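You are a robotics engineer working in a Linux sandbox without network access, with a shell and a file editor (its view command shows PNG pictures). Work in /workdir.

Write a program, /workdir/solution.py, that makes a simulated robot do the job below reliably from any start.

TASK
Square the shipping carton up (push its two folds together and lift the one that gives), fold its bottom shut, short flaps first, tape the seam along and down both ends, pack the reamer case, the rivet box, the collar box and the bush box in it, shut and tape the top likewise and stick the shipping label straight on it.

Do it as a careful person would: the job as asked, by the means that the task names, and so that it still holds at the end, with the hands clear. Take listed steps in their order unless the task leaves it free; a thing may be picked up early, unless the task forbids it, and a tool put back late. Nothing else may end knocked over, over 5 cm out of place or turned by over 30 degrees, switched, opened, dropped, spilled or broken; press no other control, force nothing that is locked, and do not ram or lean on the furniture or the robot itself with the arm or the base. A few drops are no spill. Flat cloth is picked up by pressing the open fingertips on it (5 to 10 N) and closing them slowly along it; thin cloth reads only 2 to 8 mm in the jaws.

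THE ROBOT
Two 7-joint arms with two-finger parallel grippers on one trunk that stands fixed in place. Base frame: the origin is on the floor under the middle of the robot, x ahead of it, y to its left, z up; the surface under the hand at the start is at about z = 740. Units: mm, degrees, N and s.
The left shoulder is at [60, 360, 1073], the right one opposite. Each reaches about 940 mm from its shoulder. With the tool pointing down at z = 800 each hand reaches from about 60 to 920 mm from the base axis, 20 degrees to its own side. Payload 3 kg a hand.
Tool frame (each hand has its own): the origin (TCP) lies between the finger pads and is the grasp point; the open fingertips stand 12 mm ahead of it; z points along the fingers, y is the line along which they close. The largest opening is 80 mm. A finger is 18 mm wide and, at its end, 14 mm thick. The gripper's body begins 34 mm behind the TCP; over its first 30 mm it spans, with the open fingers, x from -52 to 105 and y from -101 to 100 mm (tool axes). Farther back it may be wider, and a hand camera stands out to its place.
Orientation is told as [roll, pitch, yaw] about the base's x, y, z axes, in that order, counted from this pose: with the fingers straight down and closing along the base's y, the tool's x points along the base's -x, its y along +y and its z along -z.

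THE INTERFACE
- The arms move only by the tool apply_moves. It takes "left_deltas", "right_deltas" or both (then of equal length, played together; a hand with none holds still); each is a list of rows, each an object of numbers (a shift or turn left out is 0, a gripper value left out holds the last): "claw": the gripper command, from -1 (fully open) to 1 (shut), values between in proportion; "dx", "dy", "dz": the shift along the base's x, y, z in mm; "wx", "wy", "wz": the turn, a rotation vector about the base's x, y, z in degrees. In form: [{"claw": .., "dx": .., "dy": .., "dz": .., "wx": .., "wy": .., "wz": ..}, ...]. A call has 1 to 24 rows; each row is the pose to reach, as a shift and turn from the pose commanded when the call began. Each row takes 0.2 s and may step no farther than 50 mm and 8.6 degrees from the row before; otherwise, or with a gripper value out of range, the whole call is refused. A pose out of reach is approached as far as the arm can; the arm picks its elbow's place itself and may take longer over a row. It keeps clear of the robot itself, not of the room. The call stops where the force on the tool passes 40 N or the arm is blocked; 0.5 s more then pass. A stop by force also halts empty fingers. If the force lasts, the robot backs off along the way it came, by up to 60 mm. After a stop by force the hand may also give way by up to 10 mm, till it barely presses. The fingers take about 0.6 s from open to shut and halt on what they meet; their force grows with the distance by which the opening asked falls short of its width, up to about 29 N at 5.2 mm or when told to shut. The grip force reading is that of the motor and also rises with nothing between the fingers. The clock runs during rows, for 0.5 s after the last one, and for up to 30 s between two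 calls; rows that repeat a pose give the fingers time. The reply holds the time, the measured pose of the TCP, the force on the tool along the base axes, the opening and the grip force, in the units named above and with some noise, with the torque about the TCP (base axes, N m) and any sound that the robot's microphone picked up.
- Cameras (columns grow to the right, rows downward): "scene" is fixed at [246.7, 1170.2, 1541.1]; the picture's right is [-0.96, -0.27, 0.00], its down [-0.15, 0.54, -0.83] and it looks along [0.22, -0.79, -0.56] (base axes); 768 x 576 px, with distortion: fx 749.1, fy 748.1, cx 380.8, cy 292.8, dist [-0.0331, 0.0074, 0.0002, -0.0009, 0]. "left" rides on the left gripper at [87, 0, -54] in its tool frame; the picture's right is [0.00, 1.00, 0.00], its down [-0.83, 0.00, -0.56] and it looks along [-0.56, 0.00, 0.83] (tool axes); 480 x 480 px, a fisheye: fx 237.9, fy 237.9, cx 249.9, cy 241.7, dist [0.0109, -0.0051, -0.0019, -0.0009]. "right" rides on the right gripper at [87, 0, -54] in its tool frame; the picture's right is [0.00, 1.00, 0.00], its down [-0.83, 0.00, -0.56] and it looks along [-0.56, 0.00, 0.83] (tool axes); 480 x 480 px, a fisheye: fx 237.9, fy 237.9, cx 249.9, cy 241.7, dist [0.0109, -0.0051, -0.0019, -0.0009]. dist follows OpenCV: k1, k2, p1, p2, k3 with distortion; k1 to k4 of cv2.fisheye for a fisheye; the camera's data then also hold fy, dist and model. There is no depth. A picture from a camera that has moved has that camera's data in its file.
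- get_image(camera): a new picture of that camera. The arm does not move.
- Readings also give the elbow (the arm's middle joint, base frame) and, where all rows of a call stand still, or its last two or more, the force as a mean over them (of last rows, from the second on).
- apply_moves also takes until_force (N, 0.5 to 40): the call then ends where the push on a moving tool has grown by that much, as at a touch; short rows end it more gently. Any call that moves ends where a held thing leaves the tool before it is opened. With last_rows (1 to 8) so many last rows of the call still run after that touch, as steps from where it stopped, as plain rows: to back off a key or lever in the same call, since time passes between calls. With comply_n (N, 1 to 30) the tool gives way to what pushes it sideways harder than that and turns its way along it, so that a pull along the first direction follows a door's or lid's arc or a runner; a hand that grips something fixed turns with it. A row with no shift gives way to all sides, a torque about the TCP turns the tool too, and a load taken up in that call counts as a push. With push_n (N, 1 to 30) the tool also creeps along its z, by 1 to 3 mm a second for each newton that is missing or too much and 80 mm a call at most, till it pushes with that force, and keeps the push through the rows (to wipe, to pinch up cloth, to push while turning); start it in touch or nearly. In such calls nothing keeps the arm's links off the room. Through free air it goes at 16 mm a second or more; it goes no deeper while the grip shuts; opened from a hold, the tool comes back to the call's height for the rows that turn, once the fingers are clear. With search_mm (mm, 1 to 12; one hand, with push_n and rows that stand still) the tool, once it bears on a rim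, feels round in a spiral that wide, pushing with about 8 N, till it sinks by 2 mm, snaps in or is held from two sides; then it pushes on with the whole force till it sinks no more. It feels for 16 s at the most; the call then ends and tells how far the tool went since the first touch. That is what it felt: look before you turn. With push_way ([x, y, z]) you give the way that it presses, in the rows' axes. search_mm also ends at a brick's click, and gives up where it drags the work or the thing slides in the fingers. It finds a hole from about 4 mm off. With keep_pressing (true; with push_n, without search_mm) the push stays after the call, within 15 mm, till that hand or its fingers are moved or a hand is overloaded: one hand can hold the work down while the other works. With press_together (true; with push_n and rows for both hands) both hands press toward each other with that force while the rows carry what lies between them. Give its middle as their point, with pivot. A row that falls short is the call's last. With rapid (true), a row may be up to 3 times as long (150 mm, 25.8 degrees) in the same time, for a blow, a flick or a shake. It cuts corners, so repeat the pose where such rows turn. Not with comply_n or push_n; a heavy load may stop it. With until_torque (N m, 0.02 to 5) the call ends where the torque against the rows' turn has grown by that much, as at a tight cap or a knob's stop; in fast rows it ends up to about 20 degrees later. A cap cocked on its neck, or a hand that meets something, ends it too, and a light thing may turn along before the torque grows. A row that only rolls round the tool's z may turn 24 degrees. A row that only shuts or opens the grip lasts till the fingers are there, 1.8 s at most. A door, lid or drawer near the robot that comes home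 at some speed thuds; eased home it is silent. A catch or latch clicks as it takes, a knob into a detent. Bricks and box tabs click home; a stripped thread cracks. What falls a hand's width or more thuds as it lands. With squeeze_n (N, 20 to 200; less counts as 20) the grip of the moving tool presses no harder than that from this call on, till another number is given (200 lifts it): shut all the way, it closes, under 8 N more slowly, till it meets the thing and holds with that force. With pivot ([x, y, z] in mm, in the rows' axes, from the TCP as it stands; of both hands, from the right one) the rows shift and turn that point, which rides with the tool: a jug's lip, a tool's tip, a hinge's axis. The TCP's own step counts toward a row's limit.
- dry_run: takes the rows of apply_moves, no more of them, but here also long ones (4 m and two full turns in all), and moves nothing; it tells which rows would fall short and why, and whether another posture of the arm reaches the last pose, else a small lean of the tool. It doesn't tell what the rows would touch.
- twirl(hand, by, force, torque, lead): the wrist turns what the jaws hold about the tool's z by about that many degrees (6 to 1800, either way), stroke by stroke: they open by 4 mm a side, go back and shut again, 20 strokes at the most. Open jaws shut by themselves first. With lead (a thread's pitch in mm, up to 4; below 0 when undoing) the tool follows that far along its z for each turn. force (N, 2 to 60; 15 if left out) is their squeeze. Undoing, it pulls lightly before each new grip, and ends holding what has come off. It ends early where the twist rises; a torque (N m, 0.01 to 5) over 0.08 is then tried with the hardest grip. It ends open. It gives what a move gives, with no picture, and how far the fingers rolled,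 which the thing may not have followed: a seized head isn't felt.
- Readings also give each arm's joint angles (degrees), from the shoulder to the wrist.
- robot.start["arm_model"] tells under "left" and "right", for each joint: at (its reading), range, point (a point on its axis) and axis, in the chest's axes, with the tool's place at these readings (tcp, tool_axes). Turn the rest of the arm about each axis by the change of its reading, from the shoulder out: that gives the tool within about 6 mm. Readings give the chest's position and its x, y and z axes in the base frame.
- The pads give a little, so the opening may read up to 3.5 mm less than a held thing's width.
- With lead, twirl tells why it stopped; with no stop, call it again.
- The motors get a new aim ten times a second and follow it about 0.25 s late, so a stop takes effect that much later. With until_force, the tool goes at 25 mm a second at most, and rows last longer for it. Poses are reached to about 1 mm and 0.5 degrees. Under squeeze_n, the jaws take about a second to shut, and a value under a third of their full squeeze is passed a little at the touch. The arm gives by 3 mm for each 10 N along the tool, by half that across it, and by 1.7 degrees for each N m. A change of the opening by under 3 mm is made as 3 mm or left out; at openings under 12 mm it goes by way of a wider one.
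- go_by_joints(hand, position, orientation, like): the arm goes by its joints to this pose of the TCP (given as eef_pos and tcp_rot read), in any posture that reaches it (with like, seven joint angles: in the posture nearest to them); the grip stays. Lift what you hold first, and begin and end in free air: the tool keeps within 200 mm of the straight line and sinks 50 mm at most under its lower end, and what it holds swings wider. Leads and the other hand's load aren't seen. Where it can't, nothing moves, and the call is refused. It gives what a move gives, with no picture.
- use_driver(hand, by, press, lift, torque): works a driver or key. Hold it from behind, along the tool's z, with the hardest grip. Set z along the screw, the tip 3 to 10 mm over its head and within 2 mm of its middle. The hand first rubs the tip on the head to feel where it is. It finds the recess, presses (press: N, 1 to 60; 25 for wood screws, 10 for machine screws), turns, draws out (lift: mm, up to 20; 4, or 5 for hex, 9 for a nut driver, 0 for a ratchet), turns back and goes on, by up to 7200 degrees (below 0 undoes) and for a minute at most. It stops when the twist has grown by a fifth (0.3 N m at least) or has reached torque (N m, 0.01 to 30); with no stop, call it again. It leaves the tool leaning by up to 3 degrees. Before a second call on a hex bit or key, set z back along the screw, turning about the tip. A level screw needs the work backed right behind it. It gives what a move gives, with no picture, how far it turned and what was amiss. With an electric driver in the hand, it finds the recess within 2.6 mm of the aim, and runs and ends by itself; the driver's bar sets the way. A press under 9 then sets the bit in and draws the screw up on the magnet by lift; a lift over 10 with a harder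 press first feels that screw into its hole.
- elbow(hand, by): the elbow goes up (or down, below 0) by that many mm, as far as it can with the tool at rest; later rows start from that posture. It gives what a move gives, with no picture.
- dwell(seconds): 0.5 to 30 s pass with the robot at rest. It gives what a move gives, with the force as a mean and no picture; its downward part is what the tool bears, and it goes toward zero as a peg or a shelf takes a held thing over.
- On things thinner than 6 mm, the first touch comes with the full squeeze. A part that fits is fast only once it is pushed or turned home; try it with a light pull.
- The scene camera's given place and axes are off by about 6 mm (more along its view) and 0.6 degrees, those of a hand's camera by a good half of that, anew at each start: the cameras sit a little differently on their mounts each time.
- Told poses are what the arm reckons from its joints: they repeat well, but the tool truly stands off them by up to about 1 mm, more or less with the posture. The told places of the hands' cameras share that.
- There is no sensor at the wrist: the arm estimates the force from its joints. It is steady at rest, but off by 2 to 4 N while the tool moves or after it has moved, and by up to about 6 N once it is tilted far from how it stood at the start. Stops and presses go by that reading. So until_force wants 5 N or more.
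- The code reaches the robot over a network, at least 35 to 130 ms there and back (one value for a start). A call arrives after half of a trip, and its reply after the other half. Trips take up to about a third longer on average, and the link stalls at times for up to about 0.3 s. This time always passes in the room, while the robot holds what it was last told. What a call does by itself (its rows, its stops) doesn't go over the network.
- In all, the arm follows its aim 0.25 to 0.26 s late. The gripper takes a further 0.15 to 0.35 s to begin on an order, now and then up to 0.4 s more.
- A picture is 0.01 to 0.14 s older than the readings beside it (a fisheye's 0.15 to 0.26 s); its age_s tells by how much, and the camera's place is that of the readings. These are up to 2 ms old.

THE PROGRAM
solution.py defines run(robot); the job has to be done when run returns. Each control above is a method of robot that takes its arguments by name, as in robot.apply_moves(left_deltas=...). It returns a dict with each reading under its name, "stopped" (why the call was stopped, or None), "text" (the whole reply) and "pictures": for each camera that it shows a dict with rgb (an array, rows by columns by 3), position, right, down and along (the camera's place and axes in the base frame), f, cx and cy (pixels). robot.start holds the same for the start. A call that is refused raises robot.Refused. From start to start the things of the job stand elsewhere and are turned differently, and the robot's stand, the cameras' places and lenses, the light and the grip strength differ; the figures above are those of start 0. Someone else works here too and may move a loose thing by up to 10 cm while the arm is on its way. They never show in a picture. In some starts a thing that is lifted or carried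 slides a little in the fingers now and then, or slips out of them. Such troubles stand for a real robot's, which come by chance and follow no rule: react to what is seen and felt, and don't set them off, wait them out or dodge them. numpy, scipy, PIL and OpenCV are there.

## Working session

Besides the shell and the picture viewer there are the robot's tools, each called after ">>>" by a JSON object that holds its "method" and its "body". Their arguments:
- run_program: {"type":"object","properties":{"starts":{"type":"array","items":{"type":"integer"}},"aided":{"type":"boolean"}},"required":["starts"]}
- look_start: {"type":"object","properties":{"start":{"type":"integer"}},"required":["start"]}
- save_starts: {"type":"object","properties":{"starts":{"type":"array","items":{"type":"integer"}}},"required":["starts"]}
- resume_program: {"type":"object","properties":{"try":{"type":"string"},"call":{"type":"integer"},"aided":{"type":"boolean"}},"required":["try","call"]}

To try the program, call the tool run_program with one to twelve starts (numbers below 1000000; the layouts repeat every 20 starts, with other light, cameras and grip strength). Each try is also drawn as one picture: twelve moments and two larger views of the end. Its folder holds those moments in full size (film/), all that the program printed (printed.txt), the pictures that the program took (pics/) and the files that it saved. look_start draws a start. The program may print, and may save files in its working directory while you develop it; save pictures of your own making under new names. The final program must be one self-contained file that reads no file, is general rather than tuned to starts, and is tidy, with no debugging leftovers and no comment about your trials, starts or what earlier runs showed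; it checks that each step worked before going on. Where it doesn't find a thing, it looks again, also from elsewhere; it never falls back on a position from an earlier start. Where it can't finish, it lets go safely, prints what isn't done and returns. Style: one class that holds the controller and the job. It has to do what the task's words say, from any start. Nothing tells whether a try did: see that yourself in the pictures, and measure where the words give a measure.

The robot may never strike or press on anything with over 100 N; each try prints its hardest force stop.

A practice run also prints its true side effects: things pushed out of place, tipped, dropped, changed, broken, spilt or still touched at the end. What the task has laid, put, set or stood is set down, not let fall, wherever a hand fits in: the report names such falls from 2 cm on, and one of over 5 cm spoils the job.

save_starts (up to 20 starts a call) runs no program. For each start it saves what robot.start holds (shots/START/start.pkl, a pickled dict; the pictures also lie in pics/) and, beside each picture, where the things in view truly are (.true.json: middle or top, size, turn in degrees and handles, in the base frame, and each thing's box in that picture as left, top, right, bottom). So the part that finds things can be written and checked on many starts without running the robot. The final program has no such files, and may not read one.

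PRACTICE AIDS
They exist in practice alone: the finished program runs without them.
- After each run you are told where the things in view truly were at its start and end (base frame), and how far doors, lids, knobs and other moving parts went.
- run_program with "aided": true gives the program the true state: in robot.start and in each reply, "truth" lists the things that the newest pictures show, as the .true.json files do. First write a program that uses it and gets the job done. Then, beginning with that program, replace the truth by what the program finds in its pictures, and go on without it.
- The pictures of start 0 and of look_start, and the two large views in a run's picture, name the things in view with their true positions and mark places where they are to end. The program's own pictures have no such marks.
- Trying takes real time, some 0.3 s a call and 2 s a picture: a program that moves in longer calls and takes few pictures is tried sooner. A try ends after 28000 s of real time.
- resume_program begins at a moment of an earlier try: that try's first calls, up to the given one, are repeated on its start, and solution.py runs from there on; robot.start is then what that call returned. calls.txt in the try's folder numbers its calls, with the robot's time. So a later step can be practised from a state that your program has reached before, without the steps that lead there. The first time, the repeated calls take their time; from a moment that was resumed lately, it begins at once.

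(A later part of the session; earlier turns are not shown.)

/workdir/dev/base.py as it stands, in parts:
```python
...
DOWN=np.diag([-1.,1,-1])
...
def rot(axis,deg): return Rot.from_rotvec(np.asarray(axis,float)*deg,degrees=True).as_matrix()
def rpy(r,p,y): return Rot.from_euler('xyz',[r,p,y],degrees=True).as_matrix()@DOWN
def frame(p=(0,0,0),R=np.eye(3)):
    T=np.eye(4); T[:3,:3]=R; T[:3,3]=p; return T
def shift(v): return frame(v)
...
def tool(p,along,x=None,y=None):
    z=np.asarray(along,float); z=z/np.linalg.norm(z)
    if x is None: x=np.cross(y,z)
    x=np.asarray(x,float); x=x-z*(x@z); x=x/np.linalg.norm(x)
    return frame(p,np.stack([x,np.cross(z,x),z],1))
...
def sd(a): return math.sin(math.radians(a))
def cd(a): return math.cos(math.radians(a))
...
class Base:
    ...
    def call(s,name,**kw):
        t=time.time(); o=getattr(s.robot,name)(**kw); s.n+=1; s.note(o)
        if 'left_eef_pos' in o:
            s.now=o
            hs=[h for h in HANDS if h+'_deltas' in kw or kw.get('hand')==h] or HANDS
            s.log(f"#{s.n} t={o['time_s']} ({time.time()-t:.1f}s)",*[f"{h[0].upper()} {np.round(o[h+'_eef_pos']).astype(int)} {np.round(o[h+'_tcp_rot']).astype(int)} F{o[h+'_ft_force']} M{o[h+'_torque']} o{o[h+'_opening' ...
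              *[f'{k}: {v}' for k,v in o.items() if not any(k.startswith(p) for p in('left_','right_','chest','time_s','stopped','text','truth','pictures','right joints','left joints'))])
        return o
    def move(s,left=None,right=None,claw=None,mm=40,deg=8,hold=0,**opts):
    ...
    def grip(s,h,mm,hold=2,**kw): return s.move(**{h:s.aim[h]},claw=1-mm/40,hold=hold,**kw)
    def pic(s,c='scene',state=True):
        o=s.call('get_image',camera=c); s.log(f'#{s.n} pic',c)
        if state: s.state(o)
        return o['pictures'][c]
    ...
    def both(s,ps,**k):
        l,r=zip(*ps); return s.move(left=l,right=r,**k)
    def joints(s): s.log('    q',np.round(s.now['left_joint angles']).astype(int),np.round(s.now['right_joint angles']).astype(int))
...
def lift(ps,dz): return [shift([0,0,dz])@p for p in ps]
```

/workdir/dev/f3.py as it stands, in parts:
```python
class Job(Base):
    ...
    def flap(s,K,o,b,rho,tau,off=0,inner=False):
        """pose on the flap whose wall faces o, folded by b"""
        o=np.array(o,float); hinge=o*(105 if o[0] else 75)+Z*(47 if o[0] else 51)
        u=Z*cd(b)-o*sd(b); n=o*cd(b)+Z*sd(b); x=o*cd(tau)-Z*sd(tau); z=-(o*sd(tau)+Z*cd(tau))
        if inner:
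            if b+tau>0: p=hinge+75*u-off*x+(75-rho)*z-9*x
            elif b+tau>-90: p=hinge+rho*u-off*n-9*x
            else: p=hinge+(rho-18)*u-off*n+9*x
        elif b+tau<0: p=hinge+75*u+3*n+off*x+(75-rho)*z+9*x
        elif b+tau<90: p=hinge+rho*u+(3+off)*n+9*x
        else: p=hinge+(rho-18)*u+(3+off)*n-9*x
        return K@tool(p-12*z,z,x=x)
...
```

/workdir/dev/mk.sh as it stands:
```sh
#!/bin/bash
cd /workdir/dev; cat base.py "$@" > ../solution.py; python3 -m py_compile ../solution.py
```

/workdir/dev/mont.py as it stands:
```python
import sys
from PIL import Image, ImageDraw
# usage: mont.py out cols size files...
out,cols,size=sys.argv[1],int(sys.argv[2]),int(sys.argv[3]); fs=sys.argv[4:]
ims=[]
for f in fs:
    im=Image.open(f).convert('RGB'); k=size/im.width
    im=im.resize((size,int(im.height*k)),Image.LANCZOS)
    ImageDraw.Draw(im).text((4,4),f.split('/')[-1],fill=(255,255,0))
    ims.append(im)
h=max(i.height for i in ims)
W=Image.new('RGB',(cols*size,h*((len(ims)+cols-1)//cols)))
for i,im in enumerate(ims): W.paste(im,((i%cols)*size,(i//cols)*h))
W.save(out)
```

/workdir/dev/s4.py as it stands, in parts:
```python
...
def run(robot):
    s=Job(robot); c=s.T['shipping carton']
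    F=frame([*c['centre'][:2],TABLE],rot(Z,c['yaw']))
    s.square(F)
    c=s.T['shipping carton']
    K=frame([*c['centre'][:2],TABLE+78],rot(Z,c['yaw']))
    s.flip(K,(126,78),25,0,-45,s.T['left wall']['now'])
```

View /tmp/m.png

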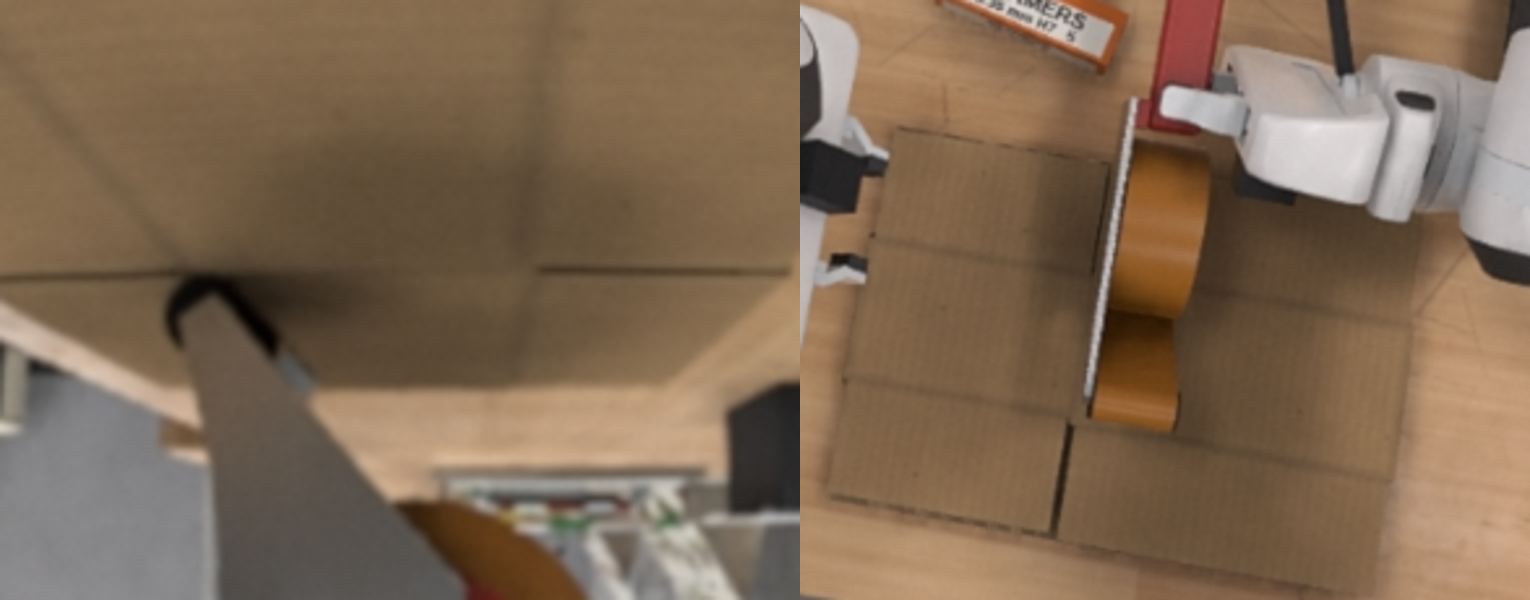

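```bash
cd /workdir/dev; cat > j.py <<'EOF'
def poke(p,n,up,alpha):
    n=np.asarray(n,float); up=np.asarray(up,float)
    z=-(n*cd(alpha)+up*sd(alpha)); x=n*sd(alpha)-up*cd(alpha)
    return tool(np.asarray(p,float)-12*z+9*x,z,x=x)
def side(o,tau,p):
    """tool leaning by tau toward o, camera outward, lowest edge of the fingertips at p"""
    o=np.array(o,float); x=o*cd(tau)-Z*sd(tau); z=-(o*sd(tau)+Z*cd(tau))
    return tool(np.asarray(p,float)-12*z-9*x,z,x=x)
ROLLER=np.array([236,-34,0.])
class Job(Base):
    def reset(s,h,P,j7):
        e=1 if h=='left' else -1
        R=Rot.from_matrix(P[:3,:3]@DOWN).as_euler('xyz',degrees=True)
        s.call('go_by_joints',hand=h,position=list(P[:3,3]),orientation=list(R),like=[-10*e,0,0,130,0,50,j7]); s.aim[h]=P; s.joints()
    def flap(s,K,o,b,rho,tau,off=0,inner=False,x0=0):
        """pose on the flap whose wall faces o, folded by b"""
        o=np.array(o,float); hinge=o*(105 if o[0] else 75)+Z*(47 if o[0] else 51)+X*x0
        u=Z*cd(b)-o*sd(b); n=o*cd(b)+Z*sd(b); x=o*cd(tau)-Z*sd(tau); z=-(o*sd(tau)+Z*cd(tau))
        if inner:
            if b+tau>0: p=hinge+75*u-off*x+(75-rho)*z-9*x
            elif b+tau>-90: p=hinge+rho*u-off*n-9*x
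            else: p=hinge+(rho-18)*u-off*n+9*x
        elif b+tau<0: p=hinge+75*u+3*n+off*x+(75-rho)*z+9*x
        elif b+tau<90: p=hinge+rho*u+(3+off)*n+9*x
        else: p=hinge+(rho-18)*u+(3+off)*n-9*x
        return K@tool(p-12*z,z,x=x)
    def tube(s,z=866):
        s.pic('scene')
        w=[s.T[n]['centre'] for n in('left wall','right wall')]
        d=np.subtract(w[1],w[0]); return frame([*np.mean(w,0)[:2],z],rot(Z,math.degrees(math.atan2(d[1],d[0]))))
    def shorts(s,K,b,off=0,dz=0,tau=30):
        """K: x away from the robot, y left"""
        rho=float(np.interp(b,[0,30,55,80,110],[60,56,40,33,33])); out=[]
        for e,o in((-1,Y),(1,-Y)):
            u=Z*cd(b)-e*X*sd(b); n=e*X*cd(b)+Z*sd(b)
            p=e*X*105+Z*47+rho*u+(3+off)*n+e*X*(54 if b<=90 else 40)+Z*dz
            out.append(K@side(o,tau,p))
        return out
    def fold(s,K):
        s.both([s.shorts(K,0,20,75),s.shorts(K,0,12)],claw=-1); s.pic('scene'); s.joints()
        s.both([s.shorts(K,b) for b in(0,8,16,24,32,42,52)],mm=8,hold=1); s.pic('scene')
        s.both([s.shorts(K,b) for b in(62,72,81,90,100,110)],mm=8,hold=10); s.pic('left'); s.pic('right'); s.joints()
        s.both([s.shorts(K,b) for b in(90,70,50)]+[s.shorts(K,50,0,70)]); s.pic('scene')
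        H=lambda z,y=-45,t=5: K@side(-Y,t,[0,y,z])
        F=lambda o,b,off=0,rho=62: s.flap(K,o,b,rho,55,off)
        s.move(left=[shift([0,120,0])@s.aim['left'],lift([F(Y,-55,45)],40)[0]])
        s.move(left=[F(Y,-55,45),F(Y,-55,8)],right=[H(150,-30),H(105,-30)]); s.pic('right')
        s.move(right=[H(85,-30),H(50,-40),H(42)],mm=10,hold=1); s.pic('right'); s.pic('scene')
        s.move(left=[F(Y,b) for b in np.linspace(-50,10,7)],right=s.aim['right'],hold=1); s.pic('scene')
        s.move(left=[F(Y,b) for b in np.linspace(20,60,5)],right=s.aim['right'],hold=1); s.pic('scene'); s.joints()
        s.move(right=[H(90,-50),H(130,-130),lift([F(-Y,-55,45)],50)[0],F(-Y,-55,45),F(-Y,-55,8)]); s.pic('scene')
        s.move(left=[F(Y,b) for b in np.linspace(60,95,5)],hold=1); s.pic('scene')
        s.move(right=[F(-Y,b) for b in np.linspace(-50,95,15)],left=s.aim['left'],hold=1); s.pic('scene'); s.joints()
        s.call('dwell',seconds=4)
        s.both([(F(Y,b),F(-Y,b)) for b in(80,65,50,35)]+[(F(Y,35,60),F(-Y,35,60))]); s.pic('scene'); s.pic('left'); s.pic('right')
EOF
cat > t.py <<'EOF'
@guard
def run(s):
    s.move(left=frame([520,260,1060],rpy(0,0,-90)),right=frame([520,-300,1060],rpy(0,0,90)))
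    s.reset('left',s.aim['left'],-100); s.reset('right',s.aim['right'],100)
    s.fold(frame([511.7,-19.5,866]))
EOF
./mk.sh j.py t.py; grep -n "" ../runs/021_start16/calls.txt | sed -n 38,43p
```

```text
38:38 90.6 s apply_moves
39:39 90.7 s get_image
40:40 93.0 s apply_moves
41:41 93.2 s get_image
42:42 95.1 s apply_moves
43:43 98.5 s apply_moves
```

>>> {"method": "resume_program", "body": {"try": "021_start16", "call": 41, "aided": true}}

```text
start 16: the program ran to its end; ended at 142 s after 33 calls; force stops 0; side effects: none; picture: runs/026_start16/film.png
truly, at the start (base frame, mm): shipping carton middle [502.0, -30.0, 742.0], turned -90.0 degrees; reamer case middle [722.0, -3.0, 752.0], turned -104.0 degrees; shipping carton inside top [457.0, -30.0, 818.0], turned -90.0 degrees; rivet box middle [564.0, 312.0, 758.0], turned -18.0 degrees; collar box middle [654.0, 226.0, 758.0], turned -5.0 degrees; bush box middle [416.0, 327.0, 757.0], turned -97.0 degrees; shipping label middle [727.0, -385.0, 815.0], turned -90.0 degrees; shipping carton back top flap middle [591.0, -180.0, 751.0], turned to 0.0 degrees (shut 90.0, open 0.0); label feeder middle [753.0, -385.0, 777.0], turned -90.0 degrees; shipping carton back wall middle [502.0, -180.0, 751.0], turned to 178.0 degrees (shut 90.0, open 0.0); red tray middle [647.0, 600.0, 757.0], turned -90.0 degrees; red tape gun middle [511.0, -475.0, 769.0], turned 0.0 degrees; green tray middle [442.0, 603.0, 757.0], turned -90.0 degrees; shipping carton back bottom flap middle [413.0, -180.0, 751.0], turned to 0.0 degrees (shut 90.0, open 0.0); shipping carton front top flap middle [591.0, -30.0, 742.0], turned to 0.0 degrees (shut 90.0, open 0.0); leaflet middle [881.0, -35.0,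 873.0], turned -90.0 degrees
truly, at the end (base frame, mm): shipping carton middle [515.0, 52.0, 866.0], turned -180.0 degrees; reamer case middle [722.0, -3.0, 752.0], turned -104.0 degrees; shipping carton inside top [515.0, -25.0, 911.0], turned -180.0 degrees; bush box middle [416.0, 327.0, 757.0], turned -97.0 degrees; shipping label middle [727.0, -385.0, 815.0], turned -90.0 degrees; shipping carton back bottom flap middle [510.0, -72.0, 941.0], turned to 50.8 degrees (shut 90.0, open 0.0); shipping carton front bottom flap middle [515.0, 22.0, 941.0], turned to 52.1 degrees (shut 90.0, open 0.0); shipping carton back wall middle [510.0, -102.0, 866.0], turned to 92.2 degrees (shut 90.0, open 0.0); shipping carton right bottom flap middle [444.0, -26.0, 914.0], turned to 88.6 degrees (shut 90.0, open 0.0); shipping carton left bottom flap middle [581.0, -24.0, 914.0], turned to 88.6 degrees (shut 90.0, open 0.0); shipping carton right wall middle [405.0, -25.0, 866.0], turned to 87.8 degrees (shut 90.0, open 0.0); shipping carton left wall middle [619.0, -25.0, 866.0], turned to 87.8 degrees (shut 90.0, open 0.0); shipping carton back top flap middle [510.0, -101.0, 778.0], turned to 0.9 degrees (shut 90.0, open 0.0); shipping carton front top flap middle [515.0, 50.0, 778.0], turned to 2.0 degrees (shut 90.0, open 0.0); shipping carton right top flap middle [405.0, -25.0, 782.0], turned to 0.1 degrees (shut 90.0, open 0.0); shipping carton left top flap middle [619.0, -25.0, 782.0], turned to 0.0 degrees (shut 90.0, open 0.0)
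truly, parts that move: shipping carton back top flap turns from 90 (shut) to 0 (open) degrees: 0 at the start, 0 to 5.7 on the way, 0.9 at the end; shipping carton back wall turns from 90 (shut) to 0 (open) degrees: 178 at the start, 92.2 to 178 on the way, 92.2 at the end; shipping carton back bottom flap turns from 90 (shut) to 0 (open) degrees: 0 at the start, -50.8 to 90.2 on the way, 50.8 at the end; shipping carton front top flap turns from 90 (shut) to 0 (open) degrees: 0 at the start, -0.5 to 4.3 on the way, 2 at the end; shipping carton front bottom flap turns from 90 (shut) to 0 (open) degrees: -50.4 at the start, -50.4 to 90.2 on the way, 52.1 at the end; shipping carton right bottom flap turns from 90 (shut) to 0 (open) degrees: -0 at the start, -0 to 104.1 on the way, 88.6 at the end; shipping carton left bottom flap turns from 90 (shut) to 0 (open) degrees: 0 at the start, 0 to 101.8 on the way, 88.6 at the end; shipping carton right wall turns from 90 (shut) to 0 (open) degrees: 87.5 at the start, 87.1 to 87.8 on the way, 87.8 at the end
```

```bash
cd /workdir; ./lg 026
```

```text
#1 t=94.8 (1.2s) L [521 260 1060] [0 0 -90] F[1.6, -0.8, -0.5] o60.0 R [520 -300 1060] [0 0 90] F[0.2, 1.0, -1.5] o60.2 
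#2 t=98.4 (2.5s) L [520 260 1060] [0 0 -90] F[1.8, -0.7, 0.3] o60.0 
 q [-4 -13 16 134 4 59 -81] [122 29 -120 134 27 64 -104]
#3 t=102.1 (2.6s) R [520 -300 1060] [0 0 90] F[0.2, 0.6, -0.2] o60.2 
 q [-4 -13 16 134 4 59 -81] [101 -76 -68 129 -65 98 -35]
#4 t=105.1 (1.6s) L [338 -21 988] [0 -30 -90] F[1.3, 0.0, -0.7] o80.0 R [686 -17 988] [0 -30 90] F[1.1, 0.2, -1.1] o80.0 
 Bb=-50.8 Bw=92.5 carton [515.0, 57.0, 866.0] yaw -180.0 tilt 90 fbf=-50.4 lbf=0.0 ltf=0.0 lw=87.5 rbf=-0.0 rtf=0.1 rw=87.5
 q [26 -13 28 151 58 28 -85] [146 -84 -88 93 -67 66 -35]
#6 t=108.6 (3.1s) L [385 -21 959] [1 -30 -90] F[0.2, -0.7, 7.8] o80.0 R [639 -17 959] [1 -30 90] F[-0.1, -1.1, 6.9] o80.0 
 Bb=-50.8 Bw=92.9 carton [516.0, 57.0, 866.0] yaw -180.0 tilt 90 fbf=-50.3 lbf=49.0 ltf=0.0 lw=87.1 rbf=48.1 rtf=0.1 rw=87.1
#8 t=112.7 (2.9s) L [399 -21 922] [0 -30 -90] F[-0.4, 0.1, 5.6] o79.7 R [625 -18 922] [0 -30 90] F[1.7, 0.1, 3.9] o79.7 
 Bb=-50.8 Bw=92.6 carton [516.0, 56.0, 866.0] yaw -180.0 tilt 90 fbf=-50.3 lbf=101.8 ltf=0.0 lw=87.4 rbf=104.1 rtf=0.1 rw=87.4
 Bb=-50.8 Bw=92.6 carton [516.0, 56.0, 866.0] yaw -180.0 tilt 90 fbf=-50.3 lbf=101.8 ltf=0.0 lw=87.4 rbf=104.1 rtf=0.1 rw=87.4
 q [24 4 26 143 62 20 -98] [139 -83 -96 107 -70 56 -30]
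#11 t=114.6 (1.1s) L [384 -21 1028] [0 -30 -90] F[0.4, 0.7, -0.6] o80.0 R [640 -18 1028] [0 -30 90] F[0.0, 0.4, -1.4] o80.0 
 Bb=-50.6 Bw=92.5 carton [516.0, 56.0, 866.0] yaw -180.0 tilt 90 fbf=-50.2 ftf=0.6 lbf=55.8 ltf=0.0 lw=87.5 rbf=57.2 rtf=0.1 rw=87.5
#13 t=116.8 (1.2s) L [512 149 952] [0 -55 -90] F[0.7, 0.7, 2.2] o80.0 
#14 t=118.7 (1.2s) L [511 127 943] [0 -55 -90] F[0.7, 1.2, 0.8] o80.0 R [512 -41 984] [0 -5 90] F[-0.2, 0.0, 0.6] o80.0 
 Bb=-50.6 Bt=0.6 Bw=92.5 carton [516.0, 56.0, 866.0] yaw -180.0 tilt 90 fbf=-50.2 ftf=0.6 lbf=55.8 lw=87.5 rbf=57.2 rw=87.5
#16 t=121.0 (1.8s) R [512 -55 922] [0 -5 90] F[-1.1, 2.1, 3.9] o79.8 
 Bb=-50.6 Bt=5.2 Bw=92.6 carton [516.0, 48.0, 868.0] yaw -180.0 tilt 91 fbf=-50.1 ftf=0.6 lbf=95.3 lw=87.4 rbf=95.6 rw=87.4
 Bb=-50.6 Bw=92.6 carton [516.0, 48.0, 868.0] yaw -180.0 tilt 91 fbf=-50.1 ftf=0.6 lbf=95.3 lw=87.4 rbf=95.6 rtf=0.1 rw=87.4
#19 t=123.4 (1.7s) L [511 63 978] [0 -55 -90] F[-0.5, 3.2, 0.8] o80.0 R [512 -57 922] [0 -5 90] F[-1.6, -1.2, 3.5] o80.0 
 Bb=-50.6 Bw=92.6 carton [516.0, 48.0, 871.0] yaw -180.0 tilt 92 fbf=-1.6 ftf=0.6 lbf=96.6 lw=87.4 rbf=96.8 rtf=0.1 rw=87.4
#21 t=125.3 (1.8s) L [512 24 958] [0 -55 -90] F[0.5, 1.9, 9.5] o80.0 R [512 -56 922] [0 -5 90] F[-1.0, 0.2, 2.7] o79.8 
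 Bb=-50.6 Bw=92.6 carton [516.0, 47.0, 866.0] yaw -180.0 tilt 90 fbf=49.0 ftf=0.5 lbf=95.5 lw=87.4 rbf=95.7 rtf=0.1 rw=87.4
 q [21 9 7 133 85 46 -131] [135 -66 -93 124 -70 70 -14]
#23 t=129.1 (3.5s) R [511 -167 944] [0 -55 90] F[0.7, 0.3, -1.0] o80.0 
 Bb=-50.6 Bt=5.7 Bw=92.6 carton [516.0, 46.0, 866.0] yaw -180.0 tilt 90 fbf=47.9 ftf=-0.4 gun [511.0, -475.0, 769.0] 0.0 0 lbf=88.7 lw=87.4 rbf=84.5 rtf=0.1 rw=87.4
#25 t=131.0 (2.1s) L [512 16 933] [0 -55 -90] F[0.6, 0.0, 8.7] o80.0 
 Bb=-50.6 Bt=3.9 Bw=92.6 carton [516.0, 48.0, 866.0] yaw -180.0 tilt 90 fbf=90.0 ftf=1.3 gun [511.0, -475.0, 769.0] 0.0 0 lbf=89.7 lw=87.4 rbf=89.7 rtf=0.1 rw=87.4
#27 t=134.9 (4.1s) L [512 16 933] [0 -55 -90] F[1.1, 2.1, 8.8] o80.0 R [512 -55 933] [0 -55 90] F[0.5, -2.3, 4.9] o80.0 
 Bb=90.2 Bw=92.6 carton [516.0, 52.0, 866.0] yaw -180.0 tilt 90 fbf=90.2 ftf=4.3 lbf=89.9 lw=87.4 rbf=89.9 rtf=0.1 rw=87.4
 q [21 13 7 132 88 45 -134] [120 -75 -104 138 -53 19 -44]
#29 t=139.6 (4.2s) L [512 16 933] [0 -55 -90] F[1.2, 2.0, 8.8] o80.0 R [512 -55 933] [0 -55 90] F[0.5, -1.9, 5.0] o80.0 
#30 t=141.4 (1.7s) L [512 87 1003] [0 -55 -90] F[0.6, 0.7, 0.3] o80.0 R [512 -126 1004] [0 -55 90] F[1.1, 0.9, -1.6] o80.0 
 Bb=50.8 Bw=92.2 carton [515.0, 52.0, 866.0] yaw -180.0 tilt 90 fbf=52.1 ftf=2.0 gun [511.0, -475.0, 769.0] 0.0 0 lbf=88.6 lw=87.8 rbf=88.6 rtf=0.1 rw=87.8
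 Bb=50.8 Bw=92.2 carton [515.0, 52.0, 866.0] yaw -180.0 tilt 90 fbf=52.1 ftf=2.0 lbf=88.6 ltf=0.0 lw=87.8 rbf=88.6 rtf=0.1 rw=87.8
 Bb=50.8 Bt=0.9 Bw=92.2 carton [515.0, 52.0, 866.0] yaw -180.0 tilt 90 fbf=52.1 ftf=2.0 lbf=88.6 ltf=0.0 lw=87.8 rbf=88.6 rtf=0.1 rw=87.8
```

```bash
cd /workdir/dev; sed -i 's/like=\[-10\*e,0,0,130,0,50,j7\]/like=[10,0,0,130,0,50,j7]/' j.py; cat >> j.py <<'EOF'
    def gun(s,K,x,z,phi,y=0):
        """tool pose that puts the roller's centre at (x,y,z) of the carton; phi>0: handle toward the robot"""
        ax=np.array([sd(phi),0,-cd(phi)]); R=np.stack([ax,np.cross(-Y,ax),-Y],1)
        return K@frame(np.array([x,y,z])-R@ROLLER,R)@HOLD
HOLD=tool([45,0,0],-Z,x=-X)
EOF
cat > t.py <<'EOF'
@guard
def run(s):
    K=frame([512.3,-25,866]); g=s.T['red tape gun']; G=frame([417,-492,769])
    s.move(left=frame([500,260,1060],rpy(0,0,-50)),right=frame([500,-380,1060],rpy(0,0,0)),claw=-.4)
    s.reset('right',s.aim['right'],0)
    s.move(right=[shift([0,0,80])@G@HOLD]); s.move(right=G@HOLD,mm=15)
    s.grip('right',0,hold=5)
    s.move(right=[shift([0,0,30])@G@HOLD,shift([0,0,200])@G@HOLD],mm=25)
    L=lambda z: K@side([-sd(40),cd(40),0],30,[-50,0,z])
    s.move(left=[L(170),L(110)],right=[s.gun(K,80,60,0,-260),s.gun(K,150,60,-10,-120)],claw={'left':-.5}); s.joints()
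    s.move(left=[L(60)],mm=10); s.move(left=L(50),mm=3,hold=1); s.pic('scene')
    s.move(right=[s.gun(K,145,30,-10),s.gun(K,135,-5,-10)],hold=2); s.pic('scene'); s.joints()
    s.move(right=s.gun(K,115,-5,-10),mm=4,hold=2,left=s.aim['left']); s.pic('scene')
    s.move(right=s.gun(K,115,25,-10),mm=6,left=s.aim['left']); s.pic('scene')
    arc=lambda e,a,r: (e*(108+r*cd(a)),54+r*sd(a))
    s.move(right=[s.gun(K,115,50,-10)]+[s.gun(K,*arc(1,a,r),-10) for a,r in((20,8),(45,9),(70,10.5),(90,11))],mm=5,left=s.aim['left']); s.pic('scene')
    s.move(right=s.gun(K,50,65,-10),mm=6,left=s.aim['left']); s.pic('scene'); s.pic('left')
EOF
./mk.sh j.py t.py; tail -3 ../runs/026_start16/calls.txt
```

```text
72 141.6 s get_image
73 141.7 s get_image
74 141.8 s get_image
```

>>> {"method": "resume_program", "body": {"try": "026_start16", "call": 72, "aided": true}}

```text
start 16: the program crashed; ended at 142 s after 0 calls; force stops 0; side effects: none; picture: runs/027_start16/film.png
truly, at the start (base frame, mm): shipping carton middle [502.0, -30.0, 742.0], turned -90.0 degrees; reamer case middle [722.0, -3.0, 752.0], turned -104.0 degrees; shipping carton inside top [457.0, -30.0, 818.0], turned -90.0 degrees; rivet box middle [564.0, 312.0, 758.0], turned -18.0 degrees; collar box middle [654.0, 226.0, 758.0], turned -5.0 degrees; bush box middle [416.0, 327.0, 757.0], turned -97.0 degrees; shipping label middle [727.0, -385.0, 815.0], turned -90.0 degrees; shipping carton back top flap middle [591.0, -180.0, 751.0], turned to 0.0 degrees (shut 90.0, open 0.0); label feeder middle [753.0, -385.0, 777.0], turned -90.0 degrees; shipping carton back wall middle [502.0, -180.0, 751.0], turned to 178.0 degrees (shut 90.0, open 0.0); red tray middle [647.0, 600.0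, 757.0], turned -90.0 degrees; red tape gun middle [511.0, -475.0, 769.0], turned 0.0 degrees; green tray middle [442.0, 603.0, 757.0], turned -90.0 degrees; shipping carton back bottom flap middle [413.0, -180.0, 751.0], turned to 0.0 degrees (shut 90.0, open 0.0); shipping carton front top flap middle [591.0, -30.0, 742.0], turned to 0.0 degrees (shut 90.0, open 0.0); leaflet middle [881.0, -35.0, 873.0], turned -90.0 degrees
truly, at the end (base frame, mm): shipping carton middle [515.0, 52.0, 866.0], turned -180.0 degrees; reamer case middle [722.0, -3.0, 752.0], turned -104.0 degrees; shipping carton inside top [515.0, -25.0, 911.0], turned -180.0 degrees; collar box middle [654.0, 226.0, 758.0], turned -5.0 degrees; bush box middle [416.0, 327.0, 757.0], turned -97.0 degrees; shipping label middle [727.0, -385.0, 815.0], turned -90.0 degrees; shipping carton back bottom flap middle [510.0, -72.0, 941.0], turned to 50.8 degrees (shut 90.0, open 0.0); shipping carton front bottom flap middle [515.0, 22.0, 941.0], turned to 52.1 degrees (shut 90.0, open 0.0); shipping carton back wall middle [510.0, -102.0, 866.0], turned to 92.2 degrees (shut 90.0, open 0.0); shipping carton right bottom flap middle [444.0, -26.0, 914.0], turned to 88.6 degrees (shut 90.0, open 0.0); shipping carton left bottom flap middle [581.0, -24.0, 914.0], turned to 88.6 degrees (shut 90.0, open 0.0); shipping carton right wall middle [405.0, -25.0, 866.0], turned to 87.8 degrees (shut 90.0, open 0.0); shipping carton left wall middle [619.0, -25.0, 866.0], turned to 87.8 degrees (shut 90.0, open 0.0); shipping carton back top flap middle [510.0, -101.0, 778.0], turned to 0.9 degrees (shut 90.0, open 0.0); shipping carton front top flap middle [515.0, 50.0, 778.0], turned to 2.0 degrees (shut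 90.0, open 0.0); shipping carton right top flap middle [405.0, -25.0, 782.0], turned to 0.1 degrees (shut 90.0, open 0.0)
truly, parts that move: shipping carton back top flap turns from 90 (shut) to 0 (open) degrees: 0 at the start, 0 to 7 on the way, 0.9 at the end; shipping carton back wall turns from 90 (shut) to 0 (open) degrees: 178 at the start, 92.2 to 178 on the way, 92.2 at the end; shipping carton back bottom flap turns from 90 (shut) to 0 (open) degrees: 0 at the start, -50.8 to 90.2 on the way, 50.8 at the end; shipping carton front top flap turns from 90 (shut) to 0 (open) degrees: 0 at the start, -0.5 to 4.3 on the way, 2 at the end; shipping carton front bottom flap turns from 90 (shut) to 0 (open) degrees: -50.4 at the start, -50.4 to 90.2 on the way, 52.1 at the end; shipping carton right bottom flap turns from 90 (shut) to 0 (open) degrees: -0 at the start, -0 to 104.1 on the way, 88.6 at the end; shipping carton left bottom flap turns from 90 (shut) to 0 (open) degrees: 0 at the start, 0 to 101.8 on the way, 88.6 at the end; shipping carton right wall turns from 90 (shut) to 0 (open) degrees: 87.5 at the start, 87.1 to 87.8 on the way, 87.8 at the end
Traceback (most recent call last):
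  File "solution.py", line 97, in run
    try: job(s)
         ~~~^^^
  File "solution.py", line 164, in run
    K=frame([512.3,-25,866]); g=s.T['red tape gun']; G=frame([417,-492,769])
                                ~~~^^^^^^^^^^^^^^^^
KeyError: 'red tape gun'
```

```bash
cd /workdir; ./lg 027
```

```text
(no output)
```

```bash
cd /workdir/dev; sed -i "s/ g=s.T\['red tape gun'\];//" t.py; ./mk.sh j.py t.py
```

```text
(no output)
```

>>> {"method": "resume_program", "body": {"try": "026_start16", "call": 72, "aided": true}}

```text
start 16: the program ran to its end; ended at 176 s after 21 calls; force stops 0; side effects: stores carton back bottom is still touched; stores carton front bottom is still touched; tape gun is still touched; picture: runs/028_start16/film.png
truly, at the start (base frame, mm): shipping carton middle [502.0, -30.0, 742.0], turned -90.0 degrees; reamer case middle [722.0, -3.0, 752.0], turned -104.0 degrees; shipping carton inside top [457.0, -30.0, 818.0], turned -90.0 degrees; rivet box middle [564.0, 312.0, 758.0], turned -18.0 degrees; collar box middle [654.0, 226.0, 758.0], turned -5.0 degrees; bush box middle [416.0, 327.0, 757.0], turned -97.0 degrees; shipping label middle [727.0, -385.0, 815.0], turned -90.0 degrees; shipping carton back top flap middle [591.0, -180.0, 751.0], turned to 0.0 degrees (shut 90.0, open 0.0); label feeder middle [753.0, -385.0, 777.0], turned -90.0 degrees; shipping carton back wall middle [502.0, -180.0, 751.0], turned to 178.0 degrees (shut 90.0, open 0.0); red tray middle [647.0, 600.0, 757.0], turned -90.0 degrees; red tape gun middle [511.0, -475.0, 769.0], turned 0.0 degrees; green tray middle [442.0, 603.0, 757.0], turned -90.0 degrees; shipping carton back bottom flap middle [413.0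, -180.0, 751.0], turned to 0.0 degrees (shut 90.0, open 0.0); shipping carton front top flap middle [591.0, -30.0, 742.0], turned to 0.0 degrees (shut 90.0, open 0.0); leaflet middle [881.0, -35.0, 873.0], turned -90.0 degrees
truly, at the end (base frame, mm): shipping carton middle [515.0, 53.0, 866.0], turned -180.0 degrees; reamer case middle [722.0, -3.0, 752.0], turned -104.0 degrees; shipping carton inside top [515.0, -23.0, 911.0], turned -180.0 degrees; rivet box middle [564.0, 312.0, 758.0], turned -18.0 degrees; collar box middle [654.0, 226.0, 758.0], turned -5.0 degrees; bush box middle [416.0, 327.0, 757.0], turned -97.0 degrees; shipping carton right bottom flap middle [443.0, -25.0, 913.0], turned to 89.7 degrees (shut 90.0, open 0.0); shipping carton back bottom flap middle [509.0, -62.0, 917.0], turned to 90.0 degrees (shut 90.0, open 0.0); shipping carton front bottom flap middle [515.0, 15.0, 917.0], turned to 90.0 degrees (shut 90.0, open 0.0); red tape gun middle [637.0, -24.0, 1063.0], turned 174.0 degrees; shipping carton right wall middle [405.0, -24.0, 866.0], turned to 87.5 degrees (shut 90.0, open 0.0); shipping carton back wall middle [509.0, -100.0, 866.0], turned to 92.5 degrees (shut 90.0, open 0.0); shipping carton left bottom flap middle [580.0, -22.0, 913.0], turned to 89.7 degrees (shut 90.0, open 0.0); shipping carton right top flap middle [405.0, -24.0, 781.0], turned to 0.1 degrees (shut 90.0, open 0.0); shipping carton left wall middle [619.0, -23.0, 866.0], turned to 87.5 degrees (shut 90.0, open 0.0); shipping carton front top flap middle [515.0, 52.0, 778.0], turned to 2.6 degrees (shut 90.0, open 0.0)
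truly, parts that move: shipping carton back top flap turns from 90 (shut) to 0 (open) degrees: 0 at the start, 0 to 1.3 on the way, 1.3 at the end; shipping carton back wall turns from 90 (shut) to 0 (open) degrees: 178 at the start, 92.2 to 178 on the way, 92.5 at the end; shipping carton back bottom flap turns from 90 (shut) to 0 (open) degrees: 0 at the start, 0 to 90 on the way, 90 at the end; shipping carton front top flap turns from 90 (shut) to 0 (open) degrees: 0 at the start, 0 to 3.3 on the way, 2.6 at the end; shipping carton front bottom flap turns from 90 (shut) to 0 (open) degrees: 52.1 at the start, 52.1 to 90 on the way, 90 at the end; shipping carton right bottom flap turns from 90 (shut) to 0 (open) degrees: 88.6 at the start, 88.6 to 89.7 on the way, 89.7 at the end; shipping carton left bottom flap turns from 90 (shut) to 0 (open) degrees: 88.6 at the start, 88.6 to 89.7 on the way, 89.7 at the end; shipping carton right wall turns from 90 (shut) to 0 (open) degrees: 87.8 at the start, 87.5 to 87.8 on the way, 87.5 at the end
```

```bash
cd /workdir; ./lg 028;  python3 dev/mont.py /tmp/m.png 3 530 $(ls runs/028_start16/pics/*.png | tail -n 9)
```

```text
#1 t=144.8 (2.5s) L [501 261 1061] [0 0 -50] F[1.3, 0.0, 0.2] o56.0 R [500 -379 1060] [0 0 0] F[-0.5, 0.4, -0.5] o56.0 
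#2 t=147.5 (1.6s) R [500 -380 1060] [0 0 0] F[-0.2, 0.4, -0.2] o56.0 
 q [-1 -16 13 137 4 58 -41] [-5 -18 3 140 1 58 -3]
#3 t=149.5 (1.3s) R [462 -492 849] [0 0 0] F[-0.1, 0.3, -0.7] o56.0 
#4 t=151.3 (1.5s) R [462 -492 769] [0 0 0] F[-1.0, -0.2, 0.8] o56.0 
#5 t=153.7 (2.7s) R [462 -492 769] [0 0 0] F[-1.7, -0.2, 0.7] o22.1 
#6 t=156.1 (3.1s) R [461 -492 969] [0 0 0] F[0.5, -0.3, -5.2] o21.9 
#7 t=160.7 (5.3s) L [463 -27 992] [0 -30 -50] F[0.2, -0.4, 1.3] o60.0 R [729 -146 1108] [-92 80 178] F[1.0, -0.1, -6.6] o21.9 
 q [16 1 30 142 17 7 -21] [-3 31 4 93 89 88 66]
#8 t=162.3 (2.9s) L [464 -27 944] [0 -30 -50] F[0.6, -0.3, 7.3] o59.7 
#9 t=163.9 (2.6s) L [464 -27 934] [0 -30 -50] F[0.5, 0.0, 8.3] o59.5 
 Bb=90.0 Bw=92.5 carton [515.0, 53.0, 866.0] yaw -180.0 tilt 90 fbf=90.0 gun [737.0, -144.0, 1057.0] 174.0 91 lbf=89.7 lw=87.5 rbf=89.7 rtf=0.1 rw=87.5
#11 t=166.1 (3.7s) R [714 -25 1044] [-91 80 179] F[1.5, -0.2, -6.0] o21.9 
 Bb=90.0 Bw=92.5 carton [515.0, 53.0, 866.0] yaw -180.0 tilt 90 fbf=90.0 gun [723.0, -24.0, 993.0] 174.0 91 lbf=89.7 lw=87.5 rbf=89.7 rtf=0.1 rw=87.5
 q [20 10 24 144 8 -2 -15] [5 36 10 93 94 77 60]
#13 t=168.2 (3.0s) L [464 -27 934] [0 -30 -50] F[0.0, 0.4, 8.4] o59.5 R [695 -25 1044] [-91 81 179] F[5.0, 0.1, -5.3] o22.1 
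 Bb=90.0 Bw=92.5 carton [515.0, 53.0, 866.0] yaw -180.0 tilt 90 fbf=90.0 gun [705.0, -25.0, 993.0] 173.0 91 lbf=89.7 lw=87.5 rbf=89.7 rtf=0.1 rw=87.5
#15 t=169.9 (2.3s) L [464 -27 934] [0 -30 -50] F[-0.2, 0.8, 8.5] o59.5 R [695 -26 1073] [-91 81 179] F[4.3, 0.7, -6.4] o22.1 
 Bb=90.0 Bw=92.5 carton [515.0, 53.0, 866.0] yaw -180.0 tilt 90 fbf=90.0 gun [704.0, -25.0, 1023.0] 174.0 91 lbf=89.7 lw=87.5 rbf=89.7 rtf=0.1 rw=87.5
#17 t=172.7 (3.6s) L [464 -27 934] [0 -30 -50] F[-0.9, 0.7, 8.9] o59.7 R [687 -25 1113] [-91 80 179] F[1.9, 0.9, -5.5] o22.1 
 Bb=90.0 Bw=92.5 carton [515.0, 53.0, 866.0] yaw -180.0 tilt 90 fbf=90.0 gun [696.0, -24.0, 1062.0] 174.0 91 lbf=89.7 lw=87.5 rbf=89.7 rtf=0.1 rw=87.5
#19 t=175.4 (4.4s) L [464 -27 934] [0 -30 -50] F[-0.2, 0.4, 8.4] o59.7 R [629 -25 1114] [-91 80 179] F[2.4, -0.2, -5.2] o22.1 
 Bb=90.0 Bt=1.3 Bw=92.5 carton [515.0, 53.0, 866.0] yaw -180.0 tilt 90 fbf=90.0 gun [637.0, -24.0, 1063.0] 174.0 91 lbf=89.7 lw=87.5 rbf=89.7 rtf=0.1 rw=87.5
 Bb=90.0 Bt=1.3 Bw=92.5 carton [515.0, 53.0, 866.0] yaw -180.0 tilt 90 fbf=90.0 gun [637.0, -24.0, 1063.0] 174.0 91 lbf=89.7 lw=87.5 rbf=89.7 rtf=0.1 rw=87.5
```

View /tmp/m.png

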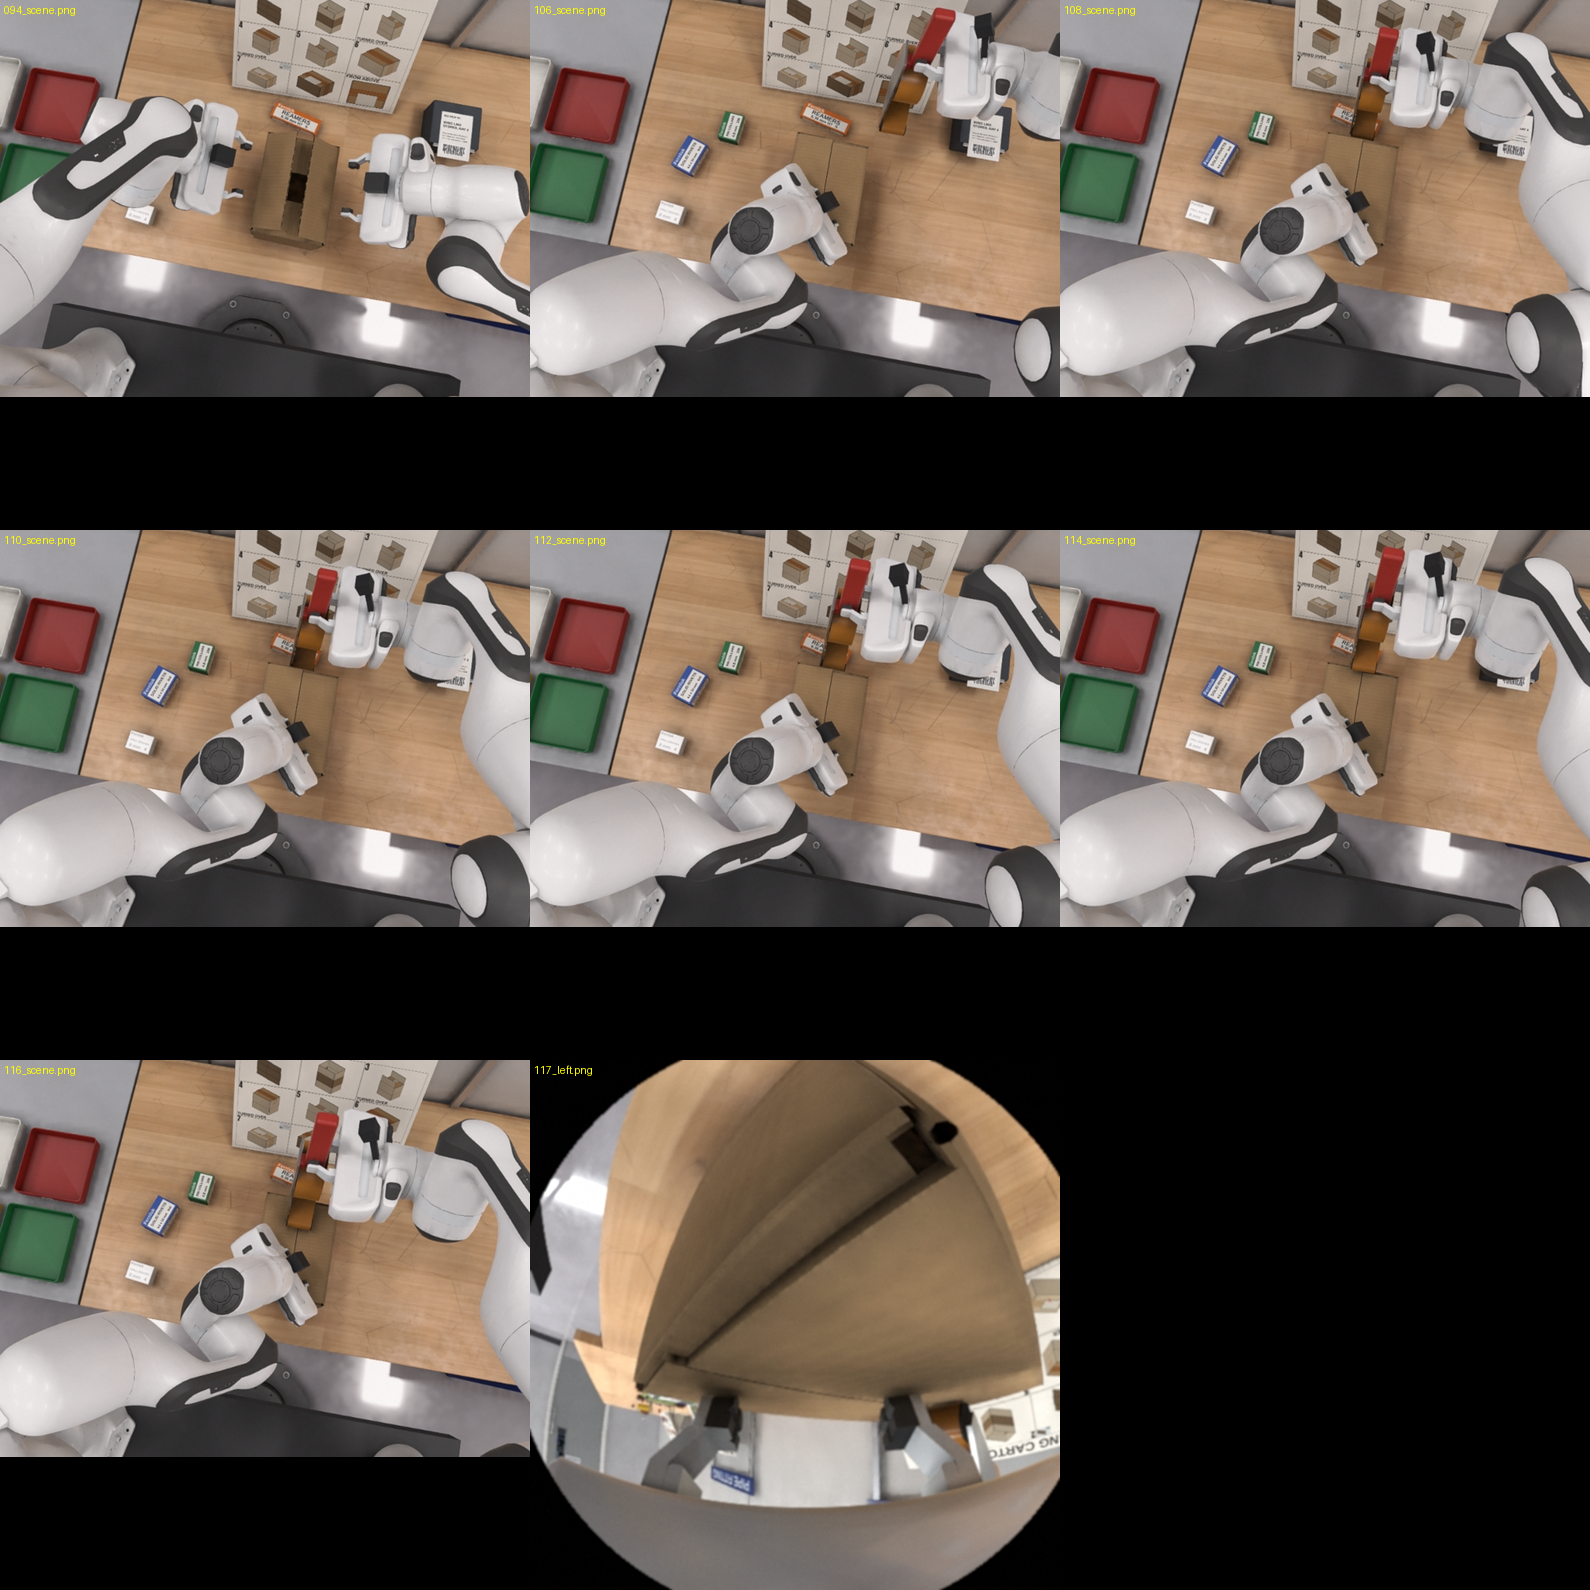

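```bash
cd /workdir/dev; cat > t.py <<'EOF'
@guard
def run(s):
    K=frame([512.3,-24,866]); s.aim['left']=K@side([-sd(40),cd(40),0],30,[-50,0,50])
    s.move(right=s.gun(K,50,63,-10),hold=2)
    s.move(right=s.gun(K,25,63,-10),mm=6,hold=1)
    s.move(left=[shift([0,0,60])@s.aim['left'],K@side(Y,50,[20,120,130])]); s.pic('left'); s.pic('scene')
    s.move(left=K@side(Y,50,[0,55,70])); s.move(left=K@side(Y,50,[0,55,49]),mm=5,hold=1); s.pic('left')
    s.move(right=s.gun(K,-40,63,0),mm=6,left=s.aim['left']); s.pic('left'); s.pic('scene')
    s.move(right=s.gun(K,-105,63,20),mm=6,left=s.aim['left']); s.pic('left'); s.pic('scene')
    arc=lambda e,a,r: (e*(108+r*cd(a)),54+r*sd(a))
    s.move(right=[s.gun(K,*arc(-1,a,r),p) for a,r,p in((75,9,30),(55,9,42),(35,9,52),(15,8.5,60),(0,8,65))],mm=5,deg=4,left=s.aim['left']); s.pic('left'); s.joints()
    s.move(right=s.gun(K,-116,-5,65),mm=5,left=s.aim['left']); s.pic('left'); s.pic('scene'); s.joints()
EOF
./mk.sh j.py t.py; tail -3 ../runs/028_start16/calls.txt
```

```text
91 175.4 s apply_moves
92 175.5 s get_image
93 175.6 s get_image
```

>>> {"method": "resume_program", "body": {"try": "028_start16", "call": 92, "aided": true}}

```text
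start 16: the program ran to its end; ended at 205 s after 20 calls; force stops 0; side effects: stores carton front bottom is still touched; tape gun is still touched; picture: runs/029_start16/film.png
truly, at the start (base frame, mm): shipping carton middle [502.0, -30.0, 742.0], turned -90.0 degrees; reamer case middle [722.0, -3.0, 752.0], turned -104.0 degrees; shipping carton inside top [457.0, -30.0, 818.0], turned -90.0 degrees; rivet box middle [564.0, 312.0, 758.0], turned -18.0 degrees; collar box middle [654.0, 226.0, 758.0], turned -5.0 degrees; bush box middle [416.0, 327.0, 757.0], turned -97.0 degrees; shipping label middle [727.0, -385.0, 815.0], turned -90.0 degrees; shipping carton back top flap middle [591.0, -180.0, 751.0], turned to 0.0 degrees (shut 90.0, open 0.0); label feeder middle [753.0, -385.0, 777.0], turned -90.0 degrees; shipping carton back wall middle [502.0, -180.0, 751.0], turned to 178.0 degrees (shut 90.0, open 0.0); red tray middle [647.0, 600.0, 757.0], turned -90.0 degrees; red tape gun middle [511.0, -475.0, 769.0], turned 0.0 degrees; green tray middle [442.0, 603.0, 757.0], turned -90.0 degrees; shipping carton back bottom flap middle [413.0, -180.0, 751.0], turned to 0.0 degrees (shut 90.0, open 0.0); shipping carton front top flap middle [591.0, -30.0, 742.0], turned to 0.0 degrees (shut 90.0, open 0.0); leaflet middle [881.0, -35.0, 873.0], turned -90.0 degrees
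truly, at the end (base frame, mm): shipping carton middle [517.0, 55.0, 866.0], turned -177.0 degrees; reamer case middle [722.0, -3.0, 752.0], turned -104.0 degrees; shipping carton inside top [521.0, -21.0, 911.0], turned -177.0 degrees; collar box middle [654.0, 226.0, 758.0], turned -5.0 degrees; bush box middle [416.0, 327.0, 757.0], turned -97.0 degrees; shipping label middle [727.0, -385.0, 815.0], turned -90.0 degrees; shipping carton front bottom flap middle [519.0, 17.0, 917.0], turned to 90.0 degrees (shut 90.0, open 0.0); red tape gun middle [288.0, -24.0, 968.0], turned 0.0 degrees; shipping carton left bottom flap middle [586.0, -17.0, 913.0], turned to 89.7 degrees (shut 90.0, open 0.0); shipping carton right bottom flap middle [449.0, -26.0, 913.0], turned to 89.7 degrees (shut 90.0, open 0.0); shipping carton back bottom flap middle [516.0, -60.0, 917.0], turned to 90.0 degrees (shut 90.0, open 0.0); shipping carton right wall middle [411.0, -27.0, 866.0], turned to 87.5 degrees (shut 90.0, open 0.0); shipping carton left wall middle [624.0, -17.0, 866.0], turned to 87.5 degrees (shut 90.0, open 0.0); shipping carton back wall middle [518.0, -99.0, 866.0], turned to 92.5 degrees (shut 90.0, open 0.0); shipping carton front top flap middle [517.0, 54.0, 778.0], turned to 1.5 degrees (shut 90.0, open 0.0); shipping carton right top flap middle [411.0, -27.0, 781.0], turned to 0.1 degrees (shut 90.0, open 0.0)
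truly, parts that move: shipping carton back top flap turns from 90 (shut) to 0 (open) degrees: 0 at the start, 0 to 1.3 on the way, 1.3 at the end; shipping carton back wall turns from 90 (shut) to 0 (open) degrees: 178 at the start, 92.2 to 178 on the way, 92.5 at the end; shipping carton back bottom flap turns from 90 (shut) to 0 (open) degrees: 0 at the start, 0 to 90.3 on the way, 90 at the end; shipping carton front top flap turns from 90 (shut) to 0 (open) degrees: 0 at the start, 0 to 3.3 on the way, 1.5 at the end; shipping carton front bottom flap turns from 90 (shut) to 0 (open) degrees: 52.1 at the start, 52.1 to 90.2 on the way, 90 at the end; shipping carton right bottom flap turns from 90 (shut) to 0 (open) degrees: 88.6 at the start, 88.6 to 90 on the way, 89.7 at the end; shipping carton left bottom flap turns from 90 (shut) to 0 (open) degrees: 88.6 at the start, 88.6 to 90 on the way, 89.7 at the end; shipping carton right wall turns from 90 (shut) to 0 (open) degrees: 87.8 at the start, 87.4 to 87.8 on the way, 87.5 at the end
```

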